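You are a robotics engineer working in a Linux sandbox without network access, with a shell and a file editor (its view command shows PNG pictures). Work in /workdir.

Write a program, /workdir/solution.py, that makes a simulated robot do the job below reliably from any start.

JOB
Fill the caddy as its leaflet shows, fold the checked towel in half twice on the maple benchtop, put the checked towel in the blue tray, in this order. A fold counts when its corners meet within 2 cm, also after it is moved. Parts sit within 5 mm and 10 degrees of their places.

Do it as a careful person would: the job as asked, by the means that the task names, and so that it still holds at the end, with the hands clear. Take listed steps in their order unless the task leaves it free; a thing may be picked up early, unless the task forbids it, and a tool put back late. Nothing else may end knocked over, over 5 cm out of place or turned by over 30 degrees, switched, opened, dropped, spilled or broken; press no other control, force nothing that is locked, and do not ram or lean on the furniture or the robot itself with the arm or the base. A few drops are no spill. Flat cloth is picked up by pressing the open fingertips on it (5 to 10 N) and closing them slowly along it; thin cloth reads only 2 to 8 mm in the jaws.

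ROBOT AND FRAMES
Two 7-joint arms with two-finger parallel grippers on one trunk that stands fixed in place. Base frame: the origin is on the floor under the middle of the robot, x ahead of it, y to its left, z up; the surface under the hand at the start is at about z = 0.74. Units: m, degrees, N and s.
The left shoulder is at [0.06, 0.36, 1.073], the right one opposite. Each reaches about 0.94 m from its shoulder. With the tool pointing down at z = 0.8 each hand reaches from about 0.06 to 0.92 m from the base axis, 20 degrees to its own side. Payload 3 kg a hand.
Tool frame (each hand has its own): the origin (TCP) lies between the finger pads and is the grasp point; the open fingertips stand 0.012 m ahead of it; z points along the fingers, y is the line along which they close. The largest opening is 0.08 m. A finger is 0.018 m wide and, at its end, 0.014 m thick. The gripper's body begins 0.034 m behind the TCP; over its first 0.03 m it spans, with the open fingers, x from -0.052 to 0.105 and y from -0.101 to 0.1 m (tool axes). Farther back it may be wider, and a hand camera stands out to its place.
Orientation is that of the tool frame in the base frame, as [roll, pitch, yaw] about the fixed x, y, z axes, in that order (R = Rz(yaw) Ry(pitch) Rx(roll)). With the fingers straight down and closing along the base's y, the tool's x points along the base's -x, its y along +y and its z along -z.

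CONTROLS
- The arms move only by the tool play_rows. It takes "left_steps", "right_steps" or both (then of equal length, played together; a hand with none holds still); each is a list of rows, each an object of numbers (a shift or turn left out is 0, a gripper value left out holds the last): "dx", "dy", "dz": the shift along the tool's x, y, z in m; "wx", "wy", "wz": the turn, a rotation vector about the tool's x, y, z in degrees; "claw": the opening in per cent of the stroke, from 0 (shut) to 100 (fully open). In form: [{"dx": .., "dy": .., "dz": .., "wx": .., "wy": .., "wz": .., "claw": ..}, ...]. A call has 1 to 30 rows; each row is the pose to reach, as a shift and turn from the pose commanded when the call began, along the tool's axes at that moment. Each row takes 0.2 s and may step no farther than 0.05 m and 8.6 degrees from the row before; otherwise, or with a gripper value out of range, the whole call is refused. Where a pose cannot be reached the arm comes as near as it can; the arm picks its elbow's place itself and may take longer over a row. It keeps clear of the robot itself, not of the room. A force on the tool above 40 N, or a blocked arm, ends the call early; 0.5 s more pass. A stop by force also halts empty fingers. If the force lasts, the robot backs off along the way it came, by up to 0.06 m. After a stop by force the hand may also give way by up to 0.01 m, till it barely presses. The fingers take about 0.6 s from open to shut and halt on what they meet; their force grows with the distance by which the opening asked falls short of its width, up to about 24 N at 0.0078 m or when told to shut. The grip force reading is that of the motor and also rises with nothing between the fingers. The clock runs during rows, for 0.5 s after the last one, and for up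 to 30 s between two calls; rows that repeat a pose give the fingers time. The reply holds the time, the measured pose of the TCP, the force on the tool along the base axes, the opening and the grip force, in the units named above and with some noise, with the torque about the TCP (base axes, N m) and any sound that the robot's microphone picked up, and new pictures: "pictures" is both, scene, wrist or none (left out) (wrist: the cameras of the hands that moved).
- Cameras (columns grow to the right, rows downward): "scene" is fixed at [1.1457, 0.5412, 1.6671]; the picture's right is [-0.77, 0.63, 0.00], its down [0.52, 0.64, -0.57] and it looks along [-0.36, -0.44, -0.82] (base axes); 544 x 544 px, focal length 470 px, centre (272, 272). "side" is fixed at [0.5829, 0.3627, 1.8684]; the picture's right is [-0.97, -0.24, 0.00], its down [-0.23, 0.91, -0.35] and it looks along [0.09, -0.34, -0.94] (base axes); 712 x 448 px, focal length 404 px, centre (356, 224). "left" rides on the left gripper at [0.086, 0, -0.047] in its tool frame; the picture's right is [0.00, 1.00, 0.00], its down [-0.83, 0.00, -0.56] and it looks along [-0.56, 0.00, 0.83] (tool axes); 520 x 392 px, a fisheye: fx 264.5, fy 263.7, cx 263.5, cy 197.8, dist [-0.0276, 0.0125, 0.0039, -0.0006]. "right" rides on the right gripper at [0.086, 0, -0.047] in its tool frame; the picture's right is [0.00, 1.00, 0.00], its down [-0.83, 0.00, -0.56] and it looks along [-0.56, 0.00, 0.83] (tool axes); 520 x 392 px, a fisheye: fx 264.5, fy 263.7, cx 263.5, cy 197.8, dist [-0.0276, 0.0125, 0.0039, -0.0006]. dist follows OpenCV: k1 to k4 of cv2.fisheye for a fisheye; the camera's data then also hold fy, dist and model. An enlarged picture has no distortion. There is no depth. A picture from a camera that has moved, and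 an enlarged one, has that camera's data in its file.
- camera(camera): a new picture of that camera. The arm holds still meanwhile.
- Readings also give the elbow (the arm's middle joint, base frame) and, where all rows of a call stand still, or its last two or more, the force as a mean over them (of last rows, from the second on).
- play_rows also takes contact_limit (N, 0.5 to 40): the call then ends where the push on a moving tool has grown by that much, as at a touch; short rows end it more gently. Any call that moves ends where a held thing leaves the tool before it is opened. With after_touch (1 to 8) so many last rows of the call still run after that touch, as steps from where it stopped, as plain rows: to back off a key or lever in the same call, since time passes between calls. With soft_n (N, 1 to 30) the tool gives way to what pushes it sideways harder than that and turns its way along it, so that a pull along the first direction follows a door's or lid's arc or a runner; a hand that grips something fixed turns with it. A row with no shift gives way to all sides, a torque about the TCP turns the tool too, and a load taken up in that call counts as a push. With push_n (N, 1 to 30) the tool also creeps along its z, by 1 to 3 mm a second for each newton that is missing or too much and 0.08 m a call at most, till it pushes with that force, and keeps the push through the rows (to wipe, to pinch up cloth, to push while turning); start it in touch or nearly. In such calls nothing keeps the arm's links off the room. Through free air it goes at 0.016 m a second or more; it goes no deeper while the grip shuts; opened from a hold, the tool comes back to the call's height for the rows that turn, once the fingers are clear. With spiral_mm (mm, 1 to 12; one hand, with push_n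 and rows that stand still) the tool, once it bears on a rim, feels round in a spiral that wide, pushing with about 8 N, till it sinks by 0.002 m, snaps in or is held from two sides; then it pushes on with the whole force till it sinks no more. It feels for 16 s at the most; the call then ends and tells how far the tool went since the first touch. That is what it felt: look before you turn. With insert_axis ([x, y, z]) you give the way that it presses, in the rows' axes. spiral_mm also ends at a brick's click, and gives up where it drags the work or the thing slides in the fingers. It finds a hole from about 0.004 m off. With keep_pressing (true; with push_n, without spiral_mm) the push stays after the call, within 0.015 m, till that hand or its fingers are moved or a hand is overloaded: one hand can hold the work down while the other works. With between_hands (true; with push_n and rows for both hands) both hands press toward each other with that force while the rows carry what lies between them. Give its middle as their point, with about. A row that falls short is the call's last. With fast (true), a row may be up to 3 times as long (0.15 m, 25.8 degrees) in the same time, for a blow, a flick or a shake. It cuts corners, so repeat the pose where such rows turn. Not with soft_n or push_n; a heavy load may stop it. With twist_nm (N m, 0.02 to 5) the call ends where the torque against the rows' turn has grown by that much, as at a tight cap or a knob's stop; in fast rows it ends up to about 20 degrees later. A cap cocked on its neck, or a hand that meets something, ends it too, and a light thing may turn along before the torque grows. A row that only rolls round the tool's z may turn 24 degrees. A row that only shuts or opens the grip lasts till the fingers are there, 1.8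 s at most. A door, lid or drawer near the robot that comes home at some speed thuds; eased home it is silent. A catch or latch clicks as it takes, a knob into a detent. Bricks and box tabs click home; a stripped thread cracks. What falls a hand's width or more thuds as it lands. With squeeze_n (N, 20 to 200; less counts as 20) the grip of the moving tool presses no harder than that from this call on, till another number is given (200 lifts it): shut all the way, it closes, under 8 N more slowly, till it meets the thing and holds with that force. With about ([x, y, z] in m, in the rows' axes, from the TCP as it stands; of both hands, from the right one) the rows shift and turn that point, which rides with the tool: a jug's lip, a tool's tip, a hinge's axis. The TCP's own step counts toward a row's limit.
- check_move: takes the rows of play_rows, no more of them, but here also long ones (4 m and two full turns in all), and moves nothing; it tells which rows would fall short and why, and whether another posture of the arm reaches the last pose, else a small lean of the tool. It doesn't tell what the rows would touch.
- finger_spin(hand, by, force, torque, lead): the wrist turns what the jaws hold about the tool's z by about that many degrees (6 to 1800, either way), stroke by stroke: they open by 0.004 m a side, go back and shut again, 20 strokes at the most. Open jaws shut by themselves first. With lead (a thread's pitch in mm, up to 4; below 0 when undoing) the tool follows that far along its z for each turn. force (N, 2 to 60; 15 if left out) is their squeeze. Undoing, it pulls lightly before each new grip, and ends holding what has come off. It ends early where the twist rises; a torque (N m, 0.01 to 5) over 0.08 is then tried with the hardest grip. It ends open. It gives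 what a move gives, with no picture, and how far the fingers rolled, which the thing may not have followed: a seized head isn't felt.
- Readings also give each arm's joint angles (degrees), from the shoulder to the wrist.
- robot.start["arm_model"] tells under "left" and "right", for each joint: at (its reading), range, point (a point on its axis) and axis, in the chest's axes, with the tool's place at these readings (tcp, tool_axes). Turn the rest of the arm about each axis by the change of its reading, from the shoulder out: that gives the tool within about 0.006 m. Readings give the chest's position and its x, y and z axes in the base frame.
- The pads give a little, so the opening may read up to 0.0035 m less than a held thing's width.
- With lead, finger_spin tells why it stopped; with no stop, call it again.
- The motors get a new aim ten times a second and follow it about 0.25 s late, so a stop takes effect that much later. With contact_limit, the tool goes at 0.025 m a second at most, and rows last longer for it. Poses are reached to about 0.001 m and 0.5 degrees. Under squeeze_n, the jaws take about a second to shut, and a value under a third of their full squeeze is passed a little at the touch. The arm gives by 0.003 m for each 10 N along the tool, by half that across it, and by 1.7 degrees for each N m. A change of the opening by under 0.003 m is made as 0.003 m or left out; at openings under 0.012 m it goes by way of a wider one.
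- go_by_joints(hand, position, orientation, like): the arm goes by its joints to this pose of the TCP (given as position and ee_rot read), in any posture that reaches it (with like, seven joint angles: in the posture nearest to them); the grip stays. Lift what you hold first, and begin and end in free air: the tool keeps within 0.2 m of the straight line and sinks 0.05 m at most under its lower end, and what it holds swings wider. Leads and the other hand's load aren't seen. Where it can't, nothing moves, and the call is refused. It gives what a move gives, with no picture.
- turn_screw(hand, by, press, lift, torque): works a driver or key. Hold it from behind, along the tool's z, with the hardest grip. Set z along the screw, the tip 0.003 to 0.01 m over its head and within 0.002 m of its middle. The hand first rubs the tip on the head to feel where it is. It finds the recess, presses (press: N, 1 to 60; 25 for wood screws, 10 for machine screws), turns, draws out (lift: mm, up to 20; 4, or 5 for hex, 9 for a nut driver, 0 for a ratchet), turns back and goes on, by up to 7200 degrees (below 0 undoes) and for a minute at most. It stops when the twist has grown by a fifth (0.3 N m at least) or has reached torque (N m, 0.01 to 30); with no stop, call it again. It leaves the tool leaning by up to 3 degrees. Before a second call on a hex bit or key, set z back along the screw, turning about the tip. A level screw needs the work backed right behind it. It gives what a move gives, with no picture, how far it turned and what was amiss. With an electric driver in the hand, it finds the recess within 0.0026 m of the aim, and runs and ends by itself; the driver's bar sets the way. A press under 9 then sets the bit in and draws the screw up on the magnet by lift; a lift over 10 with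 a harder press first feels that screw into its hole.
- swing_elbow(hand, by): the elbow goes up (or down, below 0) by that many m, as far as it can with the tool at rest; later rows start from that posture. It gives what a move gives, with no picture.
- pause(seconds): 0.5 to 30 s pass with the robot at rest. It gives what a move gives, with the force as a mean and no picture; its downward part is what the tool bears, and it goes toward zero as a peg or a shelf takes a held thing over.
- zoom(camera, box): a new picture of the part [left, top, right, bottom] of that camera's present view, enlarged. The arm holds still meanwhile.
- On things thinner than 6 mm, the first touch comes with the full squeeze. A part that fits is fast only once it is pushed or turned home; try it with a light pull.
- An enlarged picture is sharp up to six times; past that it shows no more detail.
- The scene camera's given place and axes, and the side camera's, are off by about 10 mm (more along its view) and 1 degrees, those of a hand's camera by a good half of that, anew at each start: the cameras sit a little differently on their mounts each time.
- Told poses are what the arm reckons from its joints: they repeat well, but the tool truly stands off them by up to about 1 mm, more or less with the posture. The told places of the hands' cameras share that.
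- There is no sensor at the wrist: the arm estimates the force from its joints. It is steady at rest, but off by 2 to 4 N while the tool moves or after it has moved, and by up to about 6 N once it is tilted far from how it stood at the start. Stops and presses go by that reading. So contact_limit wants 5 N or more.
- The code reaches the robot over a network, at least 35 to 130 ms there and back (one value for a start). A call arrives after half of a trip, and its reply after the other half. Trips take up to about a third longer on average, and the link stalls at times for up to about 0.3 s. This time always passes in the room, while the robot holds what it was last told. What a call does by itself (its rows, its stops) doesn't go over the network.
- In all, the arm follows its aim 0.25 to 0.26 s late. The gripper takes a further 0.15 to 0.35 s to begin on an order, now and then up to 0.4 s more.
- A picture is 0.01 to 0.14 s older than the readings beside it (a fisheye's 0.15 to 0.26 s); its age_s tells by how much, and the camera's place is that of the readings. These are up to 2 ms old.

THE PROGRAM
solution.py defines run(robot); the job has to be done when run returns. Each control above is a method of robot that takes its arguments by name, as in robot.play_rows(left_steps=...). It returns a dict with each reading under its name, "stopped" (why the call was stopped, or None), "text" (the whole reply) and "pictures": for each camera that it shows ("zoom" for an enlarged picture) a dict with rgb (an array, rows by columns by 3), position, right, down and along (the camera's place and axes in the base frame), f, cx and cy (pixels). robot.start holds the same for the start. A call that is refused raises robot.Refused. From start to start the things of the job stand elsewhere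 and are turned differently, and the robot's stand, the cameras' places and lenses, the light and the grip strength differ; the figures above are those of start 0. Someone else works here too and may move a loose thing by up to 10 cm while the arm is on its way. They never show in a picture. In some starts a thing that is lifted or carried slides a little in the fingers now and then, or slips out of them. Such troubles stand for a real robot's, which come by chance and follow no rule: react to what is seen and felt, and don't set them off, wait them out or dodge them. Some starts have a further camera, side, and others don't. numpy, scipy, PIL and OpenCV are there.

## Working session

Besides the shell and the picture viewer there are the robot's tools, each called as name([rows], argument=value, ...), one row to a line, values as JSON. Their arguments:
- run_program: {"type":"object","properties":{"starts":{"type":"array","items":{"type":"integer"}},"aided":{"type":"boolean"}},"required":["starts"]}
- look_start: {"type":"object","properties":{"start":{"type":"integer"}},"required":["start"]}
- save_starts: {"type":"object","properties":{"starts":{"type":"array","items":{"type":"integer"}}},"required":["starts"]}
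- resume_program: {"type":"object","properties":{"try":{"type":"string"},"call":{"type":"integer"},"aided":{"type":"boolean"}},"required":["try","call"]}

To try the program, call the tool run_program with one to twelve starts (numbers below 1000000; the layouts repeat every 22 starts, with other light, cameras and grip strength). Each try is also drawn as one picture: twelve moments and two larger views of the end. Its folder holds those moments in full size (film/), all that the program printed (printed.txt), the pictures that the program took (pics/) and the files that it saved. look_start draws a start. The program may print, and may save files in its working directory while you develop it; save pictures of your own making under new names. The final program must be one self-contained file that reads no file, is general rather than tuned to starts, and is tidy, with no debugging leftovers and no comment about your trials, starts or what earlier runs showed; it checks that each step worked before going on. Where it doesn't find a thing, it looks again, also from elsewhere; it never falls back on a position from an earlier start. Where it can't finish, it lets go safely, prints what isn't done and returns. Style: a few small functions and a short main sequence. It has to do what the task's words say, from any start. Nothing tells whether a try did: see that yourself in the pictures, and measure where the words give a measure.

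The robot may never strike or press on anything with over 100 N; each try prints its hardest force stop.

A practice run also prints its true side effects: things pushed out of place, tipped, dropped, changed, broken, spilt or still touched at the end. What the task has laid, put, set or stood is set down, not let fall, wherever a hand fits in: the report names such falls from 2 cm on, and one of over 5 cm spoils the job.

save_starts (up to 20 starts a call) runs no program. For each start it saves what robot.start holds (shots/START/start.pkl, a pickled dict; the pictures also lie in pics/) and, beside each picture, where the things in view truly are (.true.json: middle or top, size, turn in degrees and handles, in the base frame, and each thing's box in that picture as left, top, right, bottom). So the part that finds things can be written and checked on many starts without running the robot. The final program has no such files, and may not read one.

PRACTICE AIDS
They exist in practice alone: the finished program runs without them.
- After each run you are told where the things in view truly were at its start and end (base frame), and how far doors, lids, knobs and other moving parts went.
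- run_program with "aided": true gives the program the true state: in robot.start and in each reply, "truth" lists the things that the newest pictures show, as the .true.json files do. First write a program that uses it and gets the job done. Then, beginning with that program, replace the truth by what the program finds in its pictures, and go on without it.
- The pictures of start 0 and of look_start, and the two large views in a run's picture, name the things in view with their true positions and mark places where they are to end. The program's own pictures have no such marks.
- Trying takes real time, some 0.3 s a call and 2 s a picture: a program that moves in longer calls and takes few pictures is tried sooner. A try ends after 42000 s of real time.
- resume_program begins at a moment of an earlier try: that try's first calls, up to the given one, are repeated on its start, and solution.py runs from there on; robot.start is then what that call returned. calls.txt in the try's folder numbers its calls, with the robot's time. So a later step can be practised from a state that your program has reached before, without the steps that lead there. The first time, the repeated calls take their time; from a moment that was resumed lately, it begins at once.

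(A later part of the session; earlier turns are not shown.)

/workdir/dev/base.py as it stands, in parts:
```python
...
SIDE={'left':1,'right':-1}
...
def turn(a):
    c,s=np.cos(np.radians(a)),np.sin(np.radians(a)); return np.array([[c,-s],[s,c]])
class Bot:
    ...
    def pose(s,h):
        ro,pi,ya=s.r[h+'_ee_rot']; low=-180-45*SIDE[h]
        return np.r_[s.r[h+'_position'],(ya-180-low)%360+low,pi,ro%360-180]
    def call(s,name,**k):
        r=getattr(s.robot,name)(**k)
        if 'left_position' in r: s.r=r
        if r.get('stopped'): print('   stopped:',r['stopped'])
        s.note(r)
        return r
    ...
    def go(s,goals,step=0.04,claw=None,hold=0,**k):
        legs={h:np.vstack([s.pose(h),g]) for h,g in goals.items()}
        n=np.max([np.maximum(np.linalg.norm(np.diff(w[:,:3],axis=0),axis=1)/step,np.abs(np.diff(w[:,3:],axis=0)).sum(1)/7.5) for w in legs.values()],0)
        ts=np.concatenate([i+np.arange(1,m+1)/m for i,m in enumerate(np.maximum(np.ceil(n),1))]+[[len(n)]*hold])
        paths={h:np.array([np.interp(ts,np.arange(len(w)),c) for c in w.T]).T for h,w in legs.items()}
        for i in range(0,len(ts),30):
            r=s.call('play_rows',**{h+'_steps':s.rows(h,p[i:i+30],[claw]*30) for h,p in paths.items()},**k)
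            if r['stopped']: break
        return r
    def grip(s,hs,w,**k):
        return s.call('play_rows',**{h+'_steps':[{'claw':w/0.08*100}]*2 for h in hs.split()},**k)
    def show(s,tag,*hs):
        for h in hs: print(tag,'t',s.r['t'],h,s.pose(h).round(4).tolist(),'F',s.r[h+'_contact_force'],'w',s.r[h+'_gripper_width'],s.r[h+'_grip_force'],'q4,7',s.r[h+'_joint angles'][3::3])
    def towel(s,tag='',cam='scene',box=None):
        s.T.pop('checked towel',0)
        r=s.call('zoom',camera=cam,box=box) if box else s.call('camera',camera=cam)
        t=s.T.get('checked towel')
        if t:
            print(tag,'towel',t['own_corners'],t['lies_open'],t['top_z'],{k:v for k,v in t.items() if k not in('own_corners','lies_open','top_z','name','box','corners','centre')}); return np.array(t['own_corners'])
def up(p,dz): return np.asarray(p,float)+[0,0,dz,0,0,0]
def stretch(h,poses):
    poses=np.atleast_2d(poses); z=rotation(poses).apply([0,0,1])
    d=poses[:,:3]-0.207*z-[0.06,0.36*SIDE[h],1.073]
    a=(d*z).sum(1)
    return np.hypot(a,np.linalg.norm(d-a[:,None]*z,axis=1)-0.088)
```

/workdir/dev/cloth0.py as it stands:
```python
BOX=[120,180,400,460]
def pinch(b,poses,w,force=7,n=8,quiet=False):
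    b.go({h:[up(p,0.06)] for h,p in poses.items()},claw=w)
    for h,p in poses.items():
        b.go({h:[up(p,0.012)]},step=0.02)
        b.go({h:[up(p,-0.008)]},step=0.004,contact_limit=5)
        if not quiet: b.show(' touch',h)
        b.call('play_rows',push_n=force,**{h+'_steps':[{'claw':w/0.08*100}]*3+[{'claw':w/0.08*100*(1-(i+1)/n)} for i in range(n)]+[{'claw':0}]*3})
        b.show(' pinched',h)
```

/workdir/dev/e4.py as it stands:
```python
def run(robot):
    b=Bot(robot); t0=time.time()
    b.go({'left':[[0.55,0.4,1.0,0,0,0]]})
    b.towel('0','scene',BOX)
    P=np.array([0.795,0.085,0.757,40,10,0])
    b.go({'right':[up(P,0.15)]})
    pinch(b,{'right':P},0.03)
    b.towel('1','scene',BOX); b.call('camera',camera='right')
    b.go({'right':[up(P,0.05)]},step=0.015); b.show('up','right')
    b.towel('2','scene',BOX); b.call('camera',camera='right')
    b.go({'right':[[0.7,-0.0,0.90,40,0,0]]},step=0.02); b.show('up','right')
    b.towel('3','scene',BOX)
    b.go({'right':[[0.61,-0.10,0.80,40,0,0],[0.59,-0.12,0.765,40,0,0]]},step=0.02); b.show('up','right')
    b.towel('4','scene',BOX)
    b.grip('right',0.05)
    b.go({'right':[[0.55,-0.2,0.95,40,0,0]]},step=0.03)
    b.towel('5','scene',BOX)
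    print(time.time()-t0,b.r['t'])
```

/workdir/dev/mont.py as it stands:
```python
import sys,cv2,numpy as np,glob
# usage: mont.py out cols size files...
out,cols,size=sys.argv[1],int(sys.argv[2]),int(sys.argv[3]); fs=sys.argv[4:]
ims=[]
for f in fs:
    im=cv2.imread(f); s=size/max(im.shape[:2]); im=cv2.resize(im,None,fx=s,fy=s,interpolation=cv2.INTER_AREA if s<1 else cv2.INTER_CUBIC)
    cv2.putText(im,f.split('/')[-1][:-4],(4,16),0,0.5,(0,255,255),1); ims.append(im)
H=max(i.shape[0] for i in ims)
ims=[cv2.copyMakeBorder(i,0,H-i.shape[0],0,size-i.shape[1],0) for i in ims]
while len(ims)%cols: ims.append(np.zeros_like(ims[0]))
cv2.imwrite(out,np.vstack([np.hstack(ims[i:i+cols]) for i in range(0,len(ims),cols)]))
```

View /workdir/view/z.png

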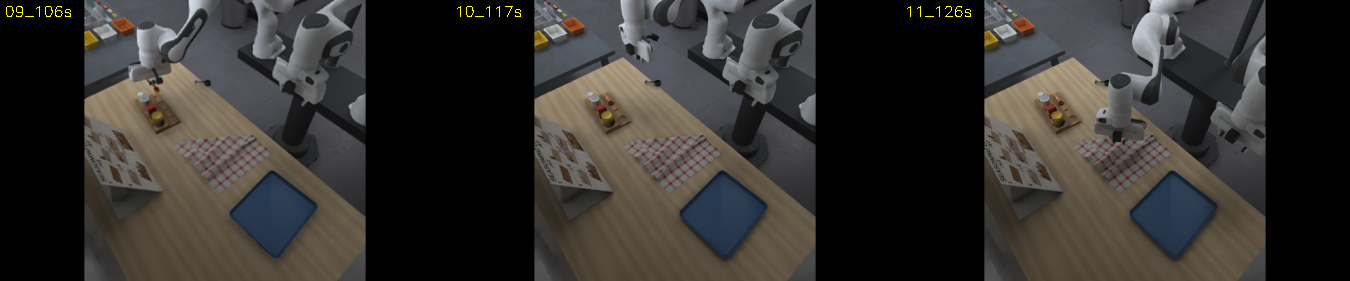

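```bash
cd /workdir; python3 - <<'E'
s=open('dev/base.py').read()
s=s.replace("""            if r['stopped']: break
        return r
""","""            if r['stopped']: break
        for h,p in paths.items():
            if not r['stopped'] and not k and np.linalg.norm(s.pose(h)[:3]-p[-1,:3])>0.006: print('SHORT',h,p[-1],s.pose(h),stretch(h,p[-1]),r['text'][:300])
        return r
""").replace("print('   stopped:',r['stopped'])","print('   stopped:',r['stopped'][:75])")
open('dev/base.py','w').write(s)
s=open('dev/e4.py').read().replace("b.go({'left':[[0.55,0.4,1.0,0,0,0]]})","").replace("'right'","'left'").replace(",40,10,",",-45,10,").replace(",40,0,",",-45,0,").replace("[0.55,-0.2,0.95,-45,0,0]]","[0.59,-0.12,0.9,-45,0,0],[0.5,0.2,1.0,-20,0,0]]")
open('dev/e4.py','w').write(s)
E
cat dev/base.py dev/cloth0.py dev/e4.py > solution.py
```

```text
(no output)
```

resume_program(try="006_start0", call=87, aided=true)

```text
start 0: the program ran to its end; ended at 143 s after 18 calls; force stops 0; side effects: none; picture: runs/008_start0/film.png
truly, at the start (base frame, m): seasoning caddy middle [0.854, -0.351, 0.753], turned -96.0 degrees; wholegrain mustard pot middle [0.711, -0.284, 0.778], turned -96.0 degrees; cayenne tin middle [0.701, -0.11, 0.779], turned -48.0 degrees; cornstarch shaker middle [0.715, -0.362, 0.783], turned -67.0 degrees; small salt shaker middle [0.79, -0.112, 0.774], turned -52.0 degrees; tablespoon scoop middle [0.592, -0.322, 0.75], turned -74.0 degrees; teaspoon scoop middle [0.576, -0.168, 0.748], turned -74.0 degrees; checked towel middle [0.767, 0.066, 0.745], its own corners [[0.588, 0.21, 0.744], [0.809, 0.107, 0.763], [0.916, -0.11, 0.741], [0.9, 0.207, 0.741]], 65% lying open; maple benchtop top [0.93, 0.0, 0.74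], turned -90.0 degrees; linen tray top [0.786, 0.396, 0.744], turned -85.0 degrees; blue tray middle [0.786, 0.396, 0.75], turned -85.0 degrees
truly, at the end (base frame, m): seasoning caddy middle [0.854, -0.351, 0.753], turned -96.0 degrees; wholegrain mustard pot middle [0.891, -0.264, 0.784], turned -88.0 degrees; cayenne tin middle [0.887, -0.328, 0.785], turned -95.0 degrees; cornstarch shaker middle [0.882, -0.389, 0.789], turned -65.0 degrees; small salt shaker middle [0.875, -0.454, 0.78], turned -45.0 degrees; tablespoon scoop middle [0.542, -0.371, 0.75], turned -48.0 degrees; teaspoon scoop middle [0.81, -0.409, 0.754], turned -95.0 degrees; checked towel middle [0.638, -0.065, 0.748], its own corners [[0.665, 0.095, 0.744], [0.574, -0.131, 0.766], [0.836, -0.127, 0.745], [0.678, 0.001, 0.742]], 37% lying open; maple benchtop top [0.93, 0.0, 0.74], turned -90.0 degrees; linen tray top [0.786, 0.396, 0.744], turned -85.0 degrees; blue tray middle [0.786, 0.396, 0.75], turned -85.0 degrees
0 towel [[0.588, 0.21, 0.744], [0.809, 0.107, 0.763], [0.916, -0.11, 0.741], [0.9, 0.207, 0.741]] 0.65 0.763 {}
   stopped: stopped in row 6 (left hand): the force on the tool changed by as much as w
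 touch t 124.3 left [0.7952, 0.0856, 0.7562, -44.9, 9.8, -0.2] F [0.5, 0.3, 0.9] w 0.03 0.1 q4,7 [66.2, -23.9]
 pinched t 129.7 left [0.7975, 0.0845, 0.7557, -44.7, 10.2, -0.2] F [1.4, 0.5, 5.5] w 0.003 24.1 q4,7 [65.4, -23.9]
1 towel [[0.586, 0.209, 0.744], [0.802, 0.094, 0.741], [0.919, -0.12, 0.741], [0.892, 0.209, 0.741]] 0.65 0.768 {}
SHORT left [  0.795   0.085   0.807 -45.     10.      0.   ] [  0.7936   0.0849   0.8008 -45.2      9.6      0.3   ] [0.66959439] t: 131.4
left_position: [0.7936, 0.0849, 0.8008]
left_ee_rot: [-179.7, 9.6, 134.8]
left_contact_force: [0.2, 0.9, -1.7]
left_torque: [-0.07, 0.02, -0.05]
left_gripper_width: 0.003
left_grip_force: 24.1
left_joint angles: [13.3, 59.4, 9.5, 69.3, -5.0, 43.3, -24.2]
left_elbow: [0.3618, 0.275, 1.1641]

up t 131.4 left [0.7936, 0.0849, 0.8008, -45.2, 9.6, 0.3] F [0.2, 0.9, -1.7] w 0.003 24.1 q4,7 [69.3, -24.2]
2 towel [[0.59, 0.212, 0.744], [0.795, 0.093, 0.781], [0.919, -0.121, 0.741], [0.888, 0.191, 0.741]] 0.6 0.797 {}
up t 134.0 left [0.6998, 0.001, 0.8999, -45.0, 0.2, 0.0] F [0.3, 1.2, -2.1] w 0.003 23.5 q4,7 [79.2, -12.0]
3 towel [[0.684, 0.138, 0.743], [0.698, 0.011, 0.881], [0.861, -0.037, 0.742], [0.709, 0.022, 0.741]] 0.24 0.899 {}
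up t 137.3 left [0.5902, -0.1205, 0.765, -45.0, 0.1, 0.0] F [-0.3, 1.5, -0.5] w 0.003 23.8 q4,7 [82.9, 2.6]
4 towel [[0.665, 0.095, 0.743], [0.59, -0.11, 0.747], [0.836, -0.126, 0.745], [0.677, 0.0, 0.742]] 0.36 0.771 {}
5 towel [[0.665, 0.095, 0.744], [0.574, -0.131, 0.766], [0.836, -0.127, 0.745], [0.678, 0.001, 0.742]] 0.37 0.769 {}
61.46977186203003 143.0
```

```bash
cd /workdir; d=$(ls -d runs/* | tail -1); python3 dev/mont.py view/z.png 4 480 $(ls $d/pics/*.png | tail -8)
```

```text
(no output)
```

View /workdir/view/z.png

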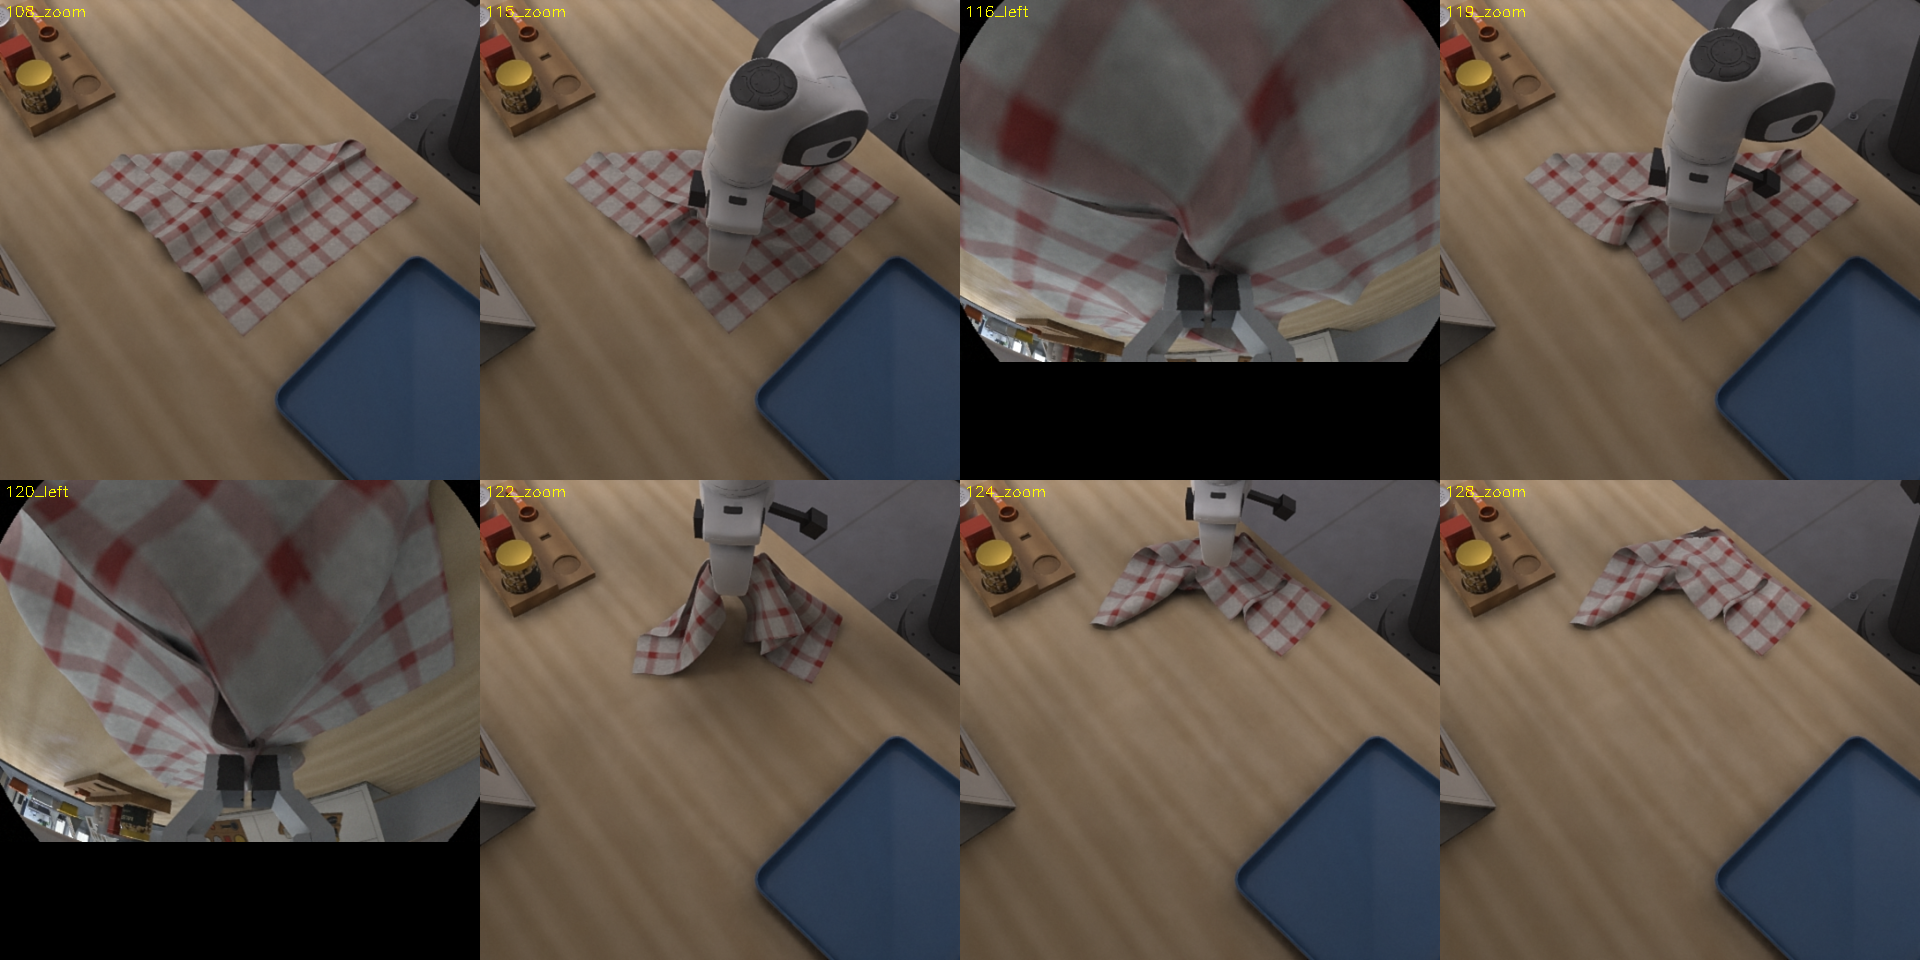

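```bash
cd /workdir
cat > dev/e5.py <<'E'
def run(robot):
    b=Bot(robot); t0=time.time()
    L=np.array([0.882,0.189,0.753,-40,20,0]); R=np.array([0.606,0.192,0.753,45,20,0])
    print(stretch('left',L),stretch('right',R))
    b.go({'left':[up(L,0.2)-[0.05,0,0,0,0,0]]}); pinch(b,{'left':L},0.02)
    b.go({'right':[up(R,0.12)-[0.05,0.1,0,0,0,0]]}); pinch(b,{'right':R},0.02)
    b.towel('1','scene',BOX); b.call('camera',camera='right');b.call('camera',camera='left')
    def pair(x,y,z,a,half,pitch=0):
        d=turn(a)@[0,half]
        return {'left':[x+d[0],y+d[1],z,a+45,pitch,0],'right':[x-d[0],y-d[1],z,a+135,pitch,0]}
    def goto(*ps,**k):
        b.go({h:[p[h] for p in ps] for h in SIDE},**k); b.show('','left','right')
    b.go({'left':[up(L,0.05)],'right':[up(R,0.05)]},step=0.02)
    goto(pair(0.72,0.10,0.90,-70,0.138,10),step=0.02)
    b.towel('2','scene',BOX)
    goto(pair(0.69,0.05,1.05,-35,0.138),pair(0.66,0.04,1.16,0,0.138),step=0.02)
    b.towel('3','scene',[120,40,480,400])
    b.call('pause',seconds=2)
    b.towel('3','scene',[120,40,480,400]); b.towel('3','side',[200,120,460,380])
    print(time.time()-t0,b.r['t'])
E
cat dev/base.py dev/cloth0.py dev/e5.py > solution.py
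```

```text
(no output)
```

resume_program(try="006_start0", call=87, aided=true)

```text
start 0: the program ran to its end; ended at 152 s after 21 calls; force stops 0; side effects: side towel is still touched; picture: runs/009_start0/film.png
truly, at the start (base frame, m): seasoning caddy middle [0.854, -0.351, 0.753], turned -96.0 degrees; wholegrain mustard pot middle [0.711, -0.284, 0.778], turned -96.0 degrees; cayenne tin middle [0.701, -0.11, 0.779], turned -48.0 degrees; cornstarch shaker middle [0.715, -0.362, 0.783], turned -67.0 degrees; small salt shaker middle [0.79, -0.112, 0.774], turned -52.0 degrees; tablespoon scoop middle [0.592, -0.322, 0.75], turned -74.0 degrees; teaspoon scoop middle [0.576, -0.168, 0.748], turned -74.0 degrees; checked towel middle [0.767, 0.066, 0.745], its own corners [[0.588, 0.21, 0.744], [0.809, 0.107, 0.763], [0.916, -0.11, 0.741], [0.9, 0.207, 0.741]], 65% lying open; maple benchtop top [0.93, 0.0, 0.74], turned -90.0 degrees; linen tray top [0.786, 0.396, 0.744], turned -85.0 degrees; blue tray middle [0.786, 0.396, 0.75], turned -85.0 degrees
truly, at the end (base frame, m): seasoning caddy middle [0.854, -0.351, 0.753], turned -96.0 degrees; wholegrain mustard pot middle [0.891, -0.264, 0.784], turned -88.0 degrees; cayenne tin middle [0.887, -0.328, 0.785], turned -95.0 degrees; cornstarch shaker middle [0.882, -0.389, 0.789], turned -65.0 degrees; small salt shaker middle [0.875, -0.454, 0.78], turned -45.0 degrees; tablespoon scoop middle [0.542, -0.371, 0.75], turned -48.0 degrees; teaspoon scoop middle [0.81, -0.409, 0.754], turned -95.0 degrees; checked towel middle [0.645, 0.155, 0.919], its own corners [[0.655, 0.181, 0.893], [0.687, 0.141, 0.741], [0.622, 0.246, 0.793], [0.637, 0.173, 1.141]], 16%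 lying open; maple benchtop top [0.93, 0.0, 0.74], turned -90.0 degrees; linen tray top [0.786, 0.396, 0.744], turned -85.0 degrees
[0.7100379] [0.6420596]
   stopped: stopped in row 5 (left hand): the force on the tool changed by as much as w
 touch t 123.9 left [0.8829, 0.1887, 0.7563, -40.0, 20.2, 0.0] F [0.5, 0.4, 0.5] w 0.0201 0.0 q4,7 [45.4, -35.2]
 pinched t 128.3 left [0.8858, 0.1876, 0.7562, -39.9, 20.1, -0.3] F [-0.4, -0.4, 8.3] w 0.0017 24.3 q4,7 [42.5, -34.6]
SHORT right [ 0.606  0.192  0.813 45.    20.     0.   ] [ 0.6013  0.1842  0.8175 45.1    19.8    -0.1   ] [0.63021492] t: 132.4
left_position: [0.8861, 0.1876, 0.7562]
left_ee_rot: [179.6, 20.2, 140.1]
left_contact_force: [-0.7, -0.3, 7.9]
left_torque: [-0.23, -0.17, 0.06]
left_gripper_width: 0.0017
left_grip_force: 23.7
left_joint angles: [6.5, 79.1, 9.0, 42.4, 2.6, 41.4, -34.6]
left_elbow: [0.3819, 0.3101, 1.0531]
   stopped: stopped in row 5 (right hand): the force on the tool changed by as much as 
 touch t 135.2 right [0.606, 0.1918, 0.756, 45.1, 19.9, -0.1] F [-0.1, -0.6, 3.0] w 0.0205 0.0 q4,7 [80.6, 6.4]
 pinched t 140.6 right [0.6082, 0.1941, 0.756, 45.3, 20.5, 0.3] F [-0.7, 1.0, 7.7] w 0.0017 0.2 q4,7 [80.0, 6.6]
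1 towel [[0.598, 0.224, 0.744], [0.809, 0.109, 0.76], [0.916, -0.11, 0.741], [0.889, 0.204, 0.741]] 0.68 0.762 {}
 t 145.0 left [0.8496, 0.1472, 0.8997, -25.0, 10.3, 0.2] F [0.6, -0.6, -2.1] w 0.0017 24.3 q4,7 [56.9, -10.8]
 t 145.0 right [0.5906, 0.0532, 0.8997, 64.8, 10.0, -0.4] F [-0.2, 0.5, -0.6] w 0.0 17.9 q4,7 [106.2, -24.2]
2 towel [[0.615, 0.249, 0.741], [0.802, 0.099, 0.785], [0.915, -0.116, 0.741], [0.844, 0.166, 0.882]] 0.6 0.896 {}
 t 149.3 left [0.6596, 0.1764, 1.1607, 45.2, 0.3, -0.1] F [0.6, -0.4, -1.3] w 0.0017 23.7 q4,7 [89.8, 61.1]
 t 149.3 right [0.659, -0.098, 1.1604, 134.8, 0.0, -0.1] F [0.3, 1.2, 0.2] w 0.0 18.4 q4,7 [81.9, -106.3]
3 towel [[0.633, 0.192, 0.892], [0.687, 0.141, 0.741], [0.619, 0.24, 0.792], [0.636, 0.173, 1.141]] 0.16 1.157 {}
3 towel [[0.658, 0.18, 0.894], [0.687, 0.141, 0.741], [0.624, 0.246, 0.793], [0.637, 0.173, 1.141]] 0.16 1.157 {}
3 towel [[0.656, 0.181, 0.893], [0.687, 0.141, 0.741], [0.623, 0.246, 0.793], [0.637, 0.173, 1.141]] 0.16 1.157 {}
97.5976402759552 152.0
```

```bash
cd /workdir; d=$(ls -d runs/* | tail -1); python3 dev/mont.py view/z.png 4 480 $(ls $d/pics/*.png | tail -7)
```

```text
(no output)
```

View /workdir/view/z.png

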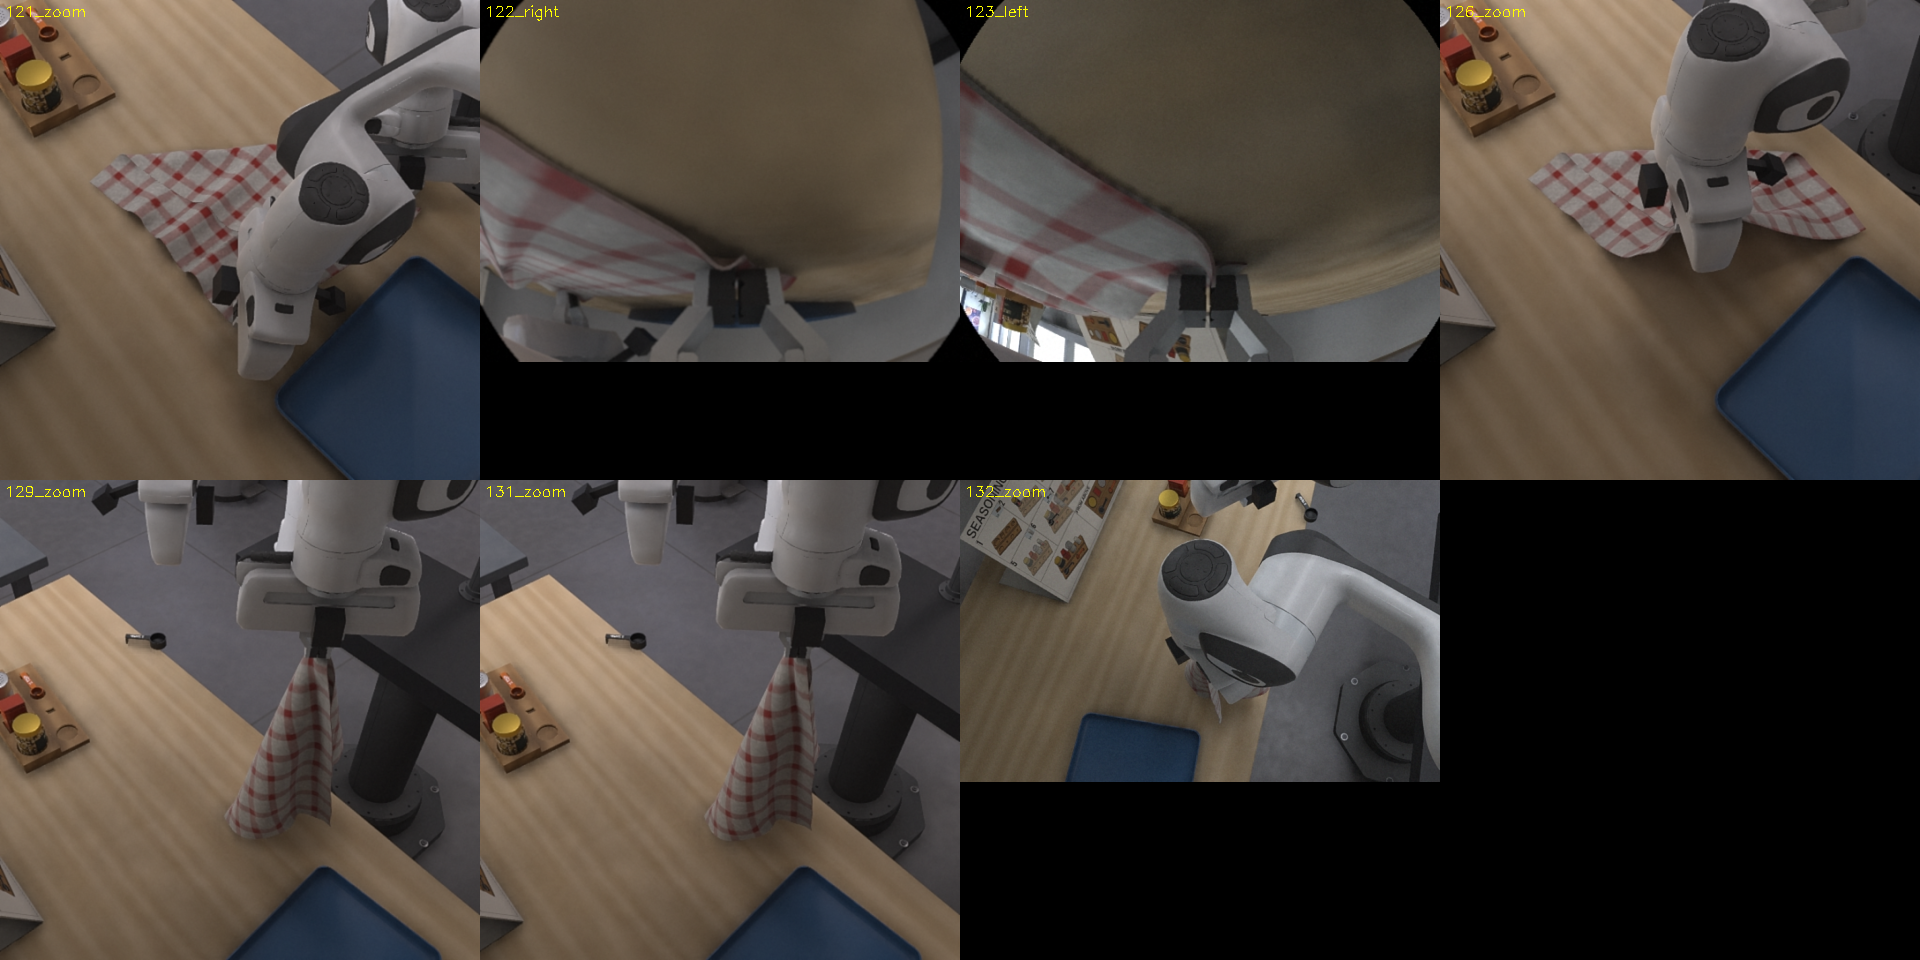

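```bash
cd /workdir; cat > dev/cloth0.py <<'E'
BOX=[120,180,400,460]
def pinch(b,poses,w,force=7,n=10,quiet=True):
    b.go({h:[up(p,0.04)] for h,p in poses.items()},claw=w)
    for h,p in poses.items():
        b.go({h:[up(p,0.012)]},step=0.02)
        b.go({h:[up(p,-0.008)]},step=0.004,contact_limit=5)
        if not quiet: b.show(' touch',h)
        b.call('play_rows',push_n=force,**{h+'_steps':[{'claw':w/0.08*100}]*3+[{'claw':w/0.08*100*(1-(i+1)/n)} for i in range(n)]+[{'claw':0}]*3})
        b.show(' pinched',h)
def goto(b,*ps,**k):
    b.go({h:[p[h] for p in ps] for h in ps[0]},**k); print('   t',b.r['t'],'w',b.r['left_gripper_width'],b.r['right_gripper_width'],'F',b.r['left_contact_force'],b.r['right_contact_force'])
def pair(x,y,z,a,half,yl=45,yr=135,pitch=0):
    d=turn(a)@[0,half]
    return {'left':[x+d[0],y+d[1],z,a+yl,pitch,0],'right':[x-d[0],y-d[1],z,a+yr,pitch,0]}
E
cat > dev/e5.py <<'E'
def run(robot):
    b=Bot(robot); t0=time.time()
    L=np.array([0.875,0.182,0.753,-40,20,0]); R=np.array([0.613,0.185,0.753,45,20,0])
    b.go({'left':[up(L,0.2)-[0.05,0,0,0,0,0]]}); pinch(b,{'left':L},0.036)
    b.go({'right':[up(R,0.06)-[0.05,0.1,0,0,0,0]]}); pinch(b,{'right':R},0.036)
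    b.towel('1','scene',BOX); b.call('camera',camera='right');b.call('camera',camera='left')
    goto(b,{'left':up(L,0.04),'right':up(R,0.04)},step=0.02)
    goto(b,pair(0.72,0.10,0.90,-70,0.138,pitch=10),step=0.02)
    b.towel('2','scene',BOX)
    goto(b,pair(0.69,0.05,1.05,-35,0.138),pair(0.66,0.04,1.14,0,0.138),step=0.02)
    b.towel('3','scene',[120,40,480,400])
    b.call('pause',seconds=1)
    b.towel('3','scene',[120,40,480,400]); b.towel('3','side',[200,120,460,380])
    print(time.time()-t0,b.r['t'])
E
cat dev/base.py dev/cloth0.py dev/e5.py > solution.py
```

```text
(no output)
```

resume_program(try="006_start0", call=87, aided=true)

```text
start 0: the program ran to its end; ended at 150 s after 21 calls; force stops 0; side effects: side towel is still touched; picture: runs/010_start0/film.png
truly, at the start (base frame, m): seasoning caddy middle [0.854, -0.351, 0.753], turned -96.0 degrees; wholegrain mustard pot middle [0.711, -0.284, 0.778], turned -96.0 degrees; cayenne tin middle [0.701, -0.11, 0.779], turned -48.0 degrees; cornstarch shaker middle [0.715, -0.362, 0.783], turned -67.0 degrees; small salt shaker middle [0.79, -0.112, 0.774], turned -52.0 degrees; tablespoon scoop middle [0.592, -0.322, 0.75], turned -74.0 degrees; teaspoon scoop middle [0.576, -0.168, 0.748], turned -74.0 degrees; checked towel middle [0.767, 0.066, 0.745], its own corners [[0.588, 0.21, 0.744], [0.809, 0.107, 0.763], [0.916, -0.11, 0.741], [0.9, 0.207, 0.741]], 65% lying open; maple benchtop top [0.93, 0.0, 0.74], turned -90.0 degrees; linen tray top [0.786, 0.396, 0.744], turned -85.0 degrees; blue tray middle [0.786, 0.396, 0.75], turned -85.0 degrees
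truly, at the end (base frame, m): seasoning caddy middle [0.854, -0.351, 0.753], turned -96.0 degrees; wholegrain mustard pot middle [0.891, -0.264, 0.784], turned -88.0 degrees; cayenne tin middle [0.887, -0.328, 0.785], turned -95.0 degrees; cornstarch shaker middle [0.882, -0.389, 0.789], turned -65.0 degrees; small salt shaker middle [0.875, -0.454, 0.78], turned -45.0 degrees; tablespoon scoop middle [0.542, -0.371, 0.75], turned -48.0 degrees; teaspoon scoop middle [0.81, -0.409, 0.754], turned -95.0 degrees; checked towel middle [0.662, 0.033, 0.983], its own corners [[0.636, -0.098, 1.104], [0.654, -0.126, 0.815], [0.67, 0.174, 0.788], [0.643, 0.178, 1.108]], 14% lying open; maple benchtop top [0.93, 0.0, 0.74], turned -90.0 degrees; linen tray top [0.786, 0.396, 0.744], turned -85.0 degrees
   stopped: stopped in row 6 (left hand): the force on the tool changed by as much as w
 pinched t 127.7 left [0.8782, 0.1809, 0.7559, -39.9, 19.9, -0.4] F [0.0, 1.0, 8.6] w 0.0023 15.5 q4,7 [48.1, -33.9]
   stopped: stopped in row 5 (right hand): the force on the tool changed by as much as 
 pinched t 140.1 right [0.6152, 0.1867, 0.7558, 44.9, 20.1, 0.3] F [-0.6, 0.2, 7.8] w 0.0023 23.6 q4,7 [79.8, 5.4]
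1 towel [[0.609, 0.219, 0.743], [0.808, 0.117, 0.755], [0.909, -0.115, 0.741], [0.892, 0.193, 0.741]] 0.67 0.763 {}
   t 141.5 w 0.0023 0.0023 F [0.8, 0.3, -2.5] [-0.5, -0.7, 0.0]
   t 143.9 w 0.0023 0.0023 F [-2.2, -0.6, -2.2] [2.6, 2.4, -1.8]
2 towel [[0.575, 0.079, 0.882], [0.804, 0.03, 0.748], [0.907, -0.11, 0.741], [0.849, 0.157, 0.867]] 0.49 0.901 {}
   t 148.2 w 0.0023 0.0023 F [1.7, -2.5, -1.8] [-1.3, 4.4, -1.8]
3 towel [[0.636, -0.099, 1.104], [0.657, -0.125, 0.814], [0.649, 0.172, 0.788], [0.643, 0.178, 1.108]] 0.14 1.145 {}
3 towel [[0.636, -0.098, 1.104], [0.654, -0.126, 0.815], [0.674, 0.174, 0.788], [0.643, 0.178, 1.108]] 0.14 1.145 {}
3 towel [[0.636, -0.098, 1.104], [0.654, -0.126, 0.815], [0.672, 0.174, 0.788], [0.643, 0.178, 1.108]] 0.14 1.145 {}
94.41935873031616 149.9
```

```bash
cd /workdir; d=$(ls -d runs/* | tail -1); python3 dev/mont.py view/z.png 4 420 $(ls $d/pics/*.png | tail -7); tail -1 $d/calls.txt
```

```text
108 150.0 s zoom
```

View /workdir/view/z.png

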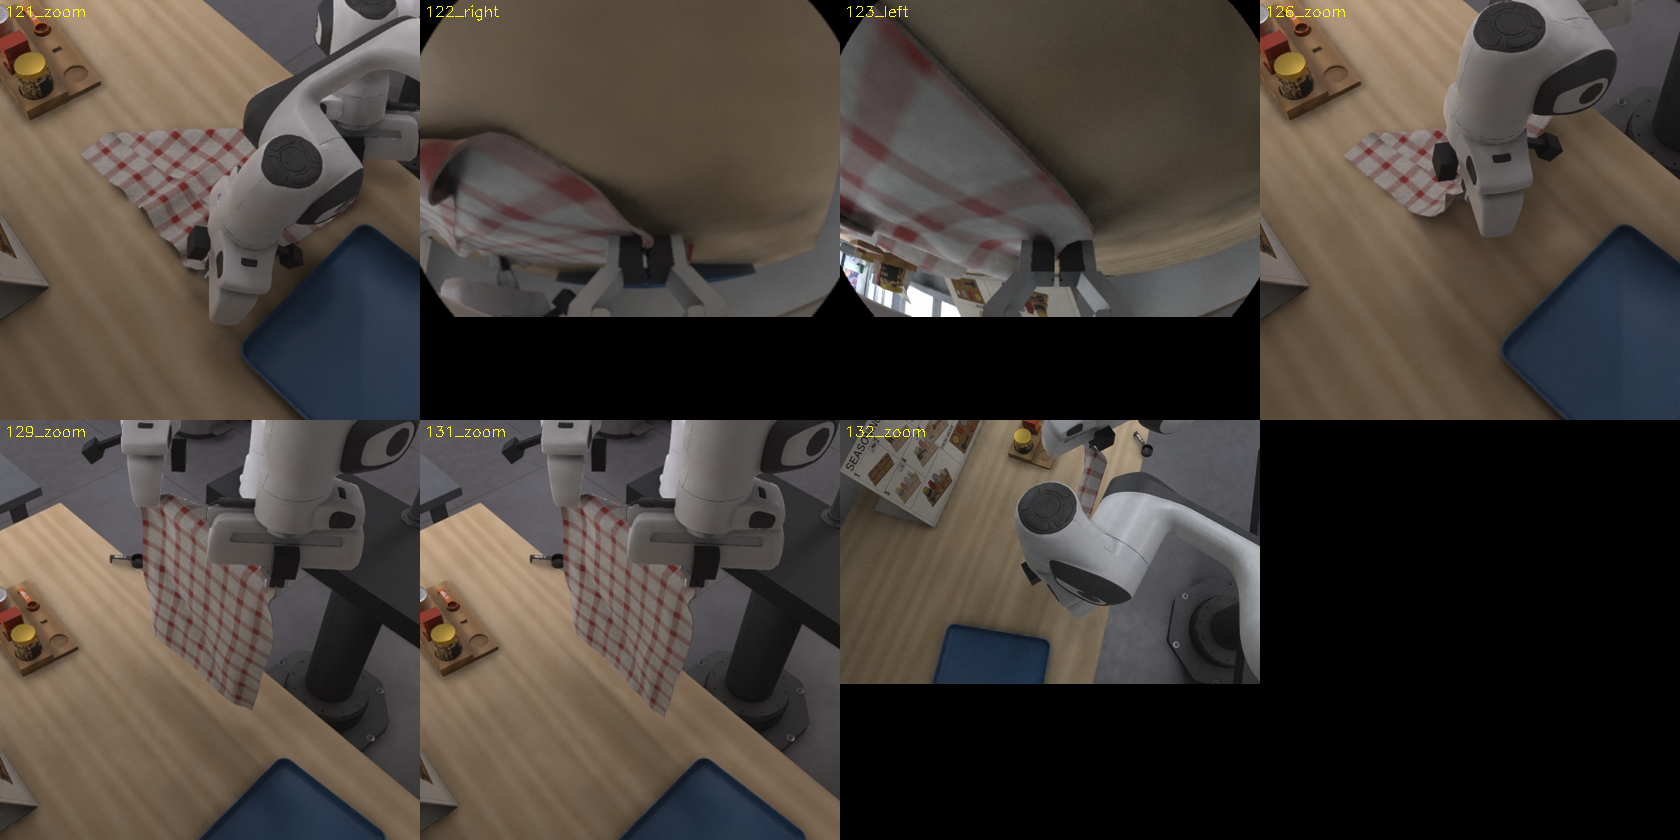

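```bash
cd /workdir
cat > dev/e6.py <<'E'
def run(robot):
    b=Bot(robot); t0=time.time(); H=0.136
    goto(b,pair(0.56,0.04,1.12,0,H),step=0.02)
    goto(b,pair(0.58,0.04,1.08,0,H),pair(0.64,0.04,1.04,0,H),step=0.012)
    b.towel('1','scene',BOX)
    goto(b,pair(0.79,0.04,0.90,0,H),step=0.015)
    b.towel('2','scene',BOX); b.call('camera',camera='right');b.call('camera',camera='left')
    goto(b,pair(0.66,0.04,0.81,0,H),step=0.015)
    c=b.towel('3','scene',BOX); b.call('camera',camera='right');b.call('camera',camera='left')
    x=(c[1,0]+c[2,0])/2+0.028
    goto(b,pair(x,0.04,0.775,0,H),pair(x,0.04,0.758,0,H),step=0.01)
    b.towel('4','scene',BOX)
    for w in (0.01,0.02,0.036): b.grip('left right',w)
    goto(b,pair(x,0.04,0.80,0,H),step=0.01)
    goto(b,pair(0.55,0.04,1.0,0,0.3),step=0.04)
    b.towel('5','scene',BOX); b.towel('5','side',[235,175,395,335])
    print(time.time()-t0,b.r['t'])
E
cat dev/base.py dev/cloth0.py dev/e6.py > solution.py
```

```text
(no output)
```

resume_program(try="010_start0", call=108, aided=true)

```text
start 0: the program ran to its end; ended at 187 s after 20 calls; force stops 0; side effects: none; picture: runs/011_start0/film.png
truly, at the start (base frame, m): seasoning caddy middle [0.854, -0.351, 0.753], turned -96.0 degrees; wholegrain mustard pot middle [0.711, -0.284, 0.778], turned -96.0 degrees; cayenne tin middle [0.701, -0.11, 0.779], turned -48.0 degrees; cornstarch shaker middle [0.715, -0.362, 0.783], turned -67.0 degrees; small salt shaker middle [0.79, -0.112, 0.774], turned -52.0 degrees; tablespoon scoop middle [0.592, -0.322, 0.75], turned -74.0 degrees; teaspoon scoop middle [0.576, -0.168, 0.748], turned -74.0 degrees; checked towel middle [0.767, 0.066, 0.745], its own corners [[0.588, 0.21, 0.744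], [0.809, 0.107, 0.763], [0.916, -0.11, 0.741], [0.9, 0.207, 0.741]], 65% lying open; maple benchtop top [0.93, 0.0, 0.74], turned -90.0 degrees; linen tray top [0.786, 0.396, 0.744], turned -85.0 degrees; blue tray middle [0.786, 0.396, 0.75], turned -85.0 degrees
truly, at the end (base frame, m): seasoning caddy middle [0.854, -0.351, 0.753], turned -96.0 degrees; wholegrain mustard pot middle [0.891, -0.264, 0.784], turned -88.0 degrees; cayenne tin middle [0.887, -0.328, 0.785], turned -95.0 degrees; cornstarch shaker middle [0.882, -0.389, 0.789], turned -65.0 degrees; small salt shaker middle [0.875, -0.454, 0.78], turned -45.0 degrees; tablespoon scoop middle [0.542, -0.371, 0.75], turned -48.0 degrees; teaspoon scoop middle [0.81, -0.409, 0.754], turned -95.0 degrees; checked towel middle [0.667, 0.029, 0.743], its own corners [[0.572, -0.116, 0.742], [0.602, -0.141, 0.741], [0.578, 0.174, 0.742], [0.595, 0.184, 0.741]], 52% lying open; maple benchtop top [0.93, 0.0, 0.74], turned -90.0 degrees; linen tray top [0.786, 0.396, 0.744], turned -85.0 degrees; blue tray middle [0.786, 0.396, 0.75], turned -85.0 degrees
   t 151.8 w 0.0023 0.0023 F [0.5, -3.1, -0.3] [0.6, 1.4, -1.1]
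   t 154.7 w 0.0023 0.0023 F [-0.5, -1.5, -1.1] [-2.2, 3.3, -2.0]
1 towel [[0.615, -0.099, 1.005], [0.6, -0.137, 0.741], [0.592, 0.172, 0.743], [0.624, 0.177, 1.008]] 0.18 1.046 {}
   t 158.2 w 0.0023 0.0023 F [1.0, -2.0, -0.1] [-0.6, 1.6, 1.7]
2 towel [[0.766, -0.099, 0.866], [0.601, -0.137, 0.741], [0.58, 0.175, 0.743], [0.774, 0.176, 0.867]] 0.57 0.905 {}
   t 161.3 w 0.0023 0.0023 F [1.4, -3.1, 0.0] [-0.7, 2.9, 0.7]
3 towel [[0.636, -0.099, 0.774], [0.601, -0.137, 0.741], [0.58, 0.175, 0.743], [0.643, 0.176, 0.778]] 0.5 0.816 {}
   t 163.7 w 0.0023 0.0023 F [-0.6, -0.8, 4.3] [2.0, 3.2, 0.2]
4 towel [[0.592, -0.107, 0.742], [0.602, -0.14, 0.741], [0.579, 0.175, 0.743], [0.598, 0.184, 0.741]] 0.5 0.766 {}
   t 184.4 w 0.0363 0.0363 F [0.2, 0.5, -1.6] [-0.8, -0.4, -0.3]
   t 187.2 w 0.0363 0.0363 F [0.0, -1.1, -1.1] [-0.2, -0.2, 0.7]
5 towel [[0.572, -0.116, 0.742], [0.602, -0.141, 0.741], [0.578, 0.174, 0.742], [0.595, 0.184, 0.741]] 0.52 0.759 {}
5 towel [[0.572, -0.116, 0.742], [0.602, -0.141, 0.741], [0.578, 0.174, 0.742], [0.595, 0.184, 0.741]] 0.52 0.759 {}
116.39571189880371 187.2
```

```bash
cd /workdir; d=$(ls -d runs/* | tail -1); python3 dev/mont.py view/z.png 5 400 $(ls $d/pics/*.png | tail -10); tail -1 $d/calls.txt
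```

```text
128 187.4 s zoom
```

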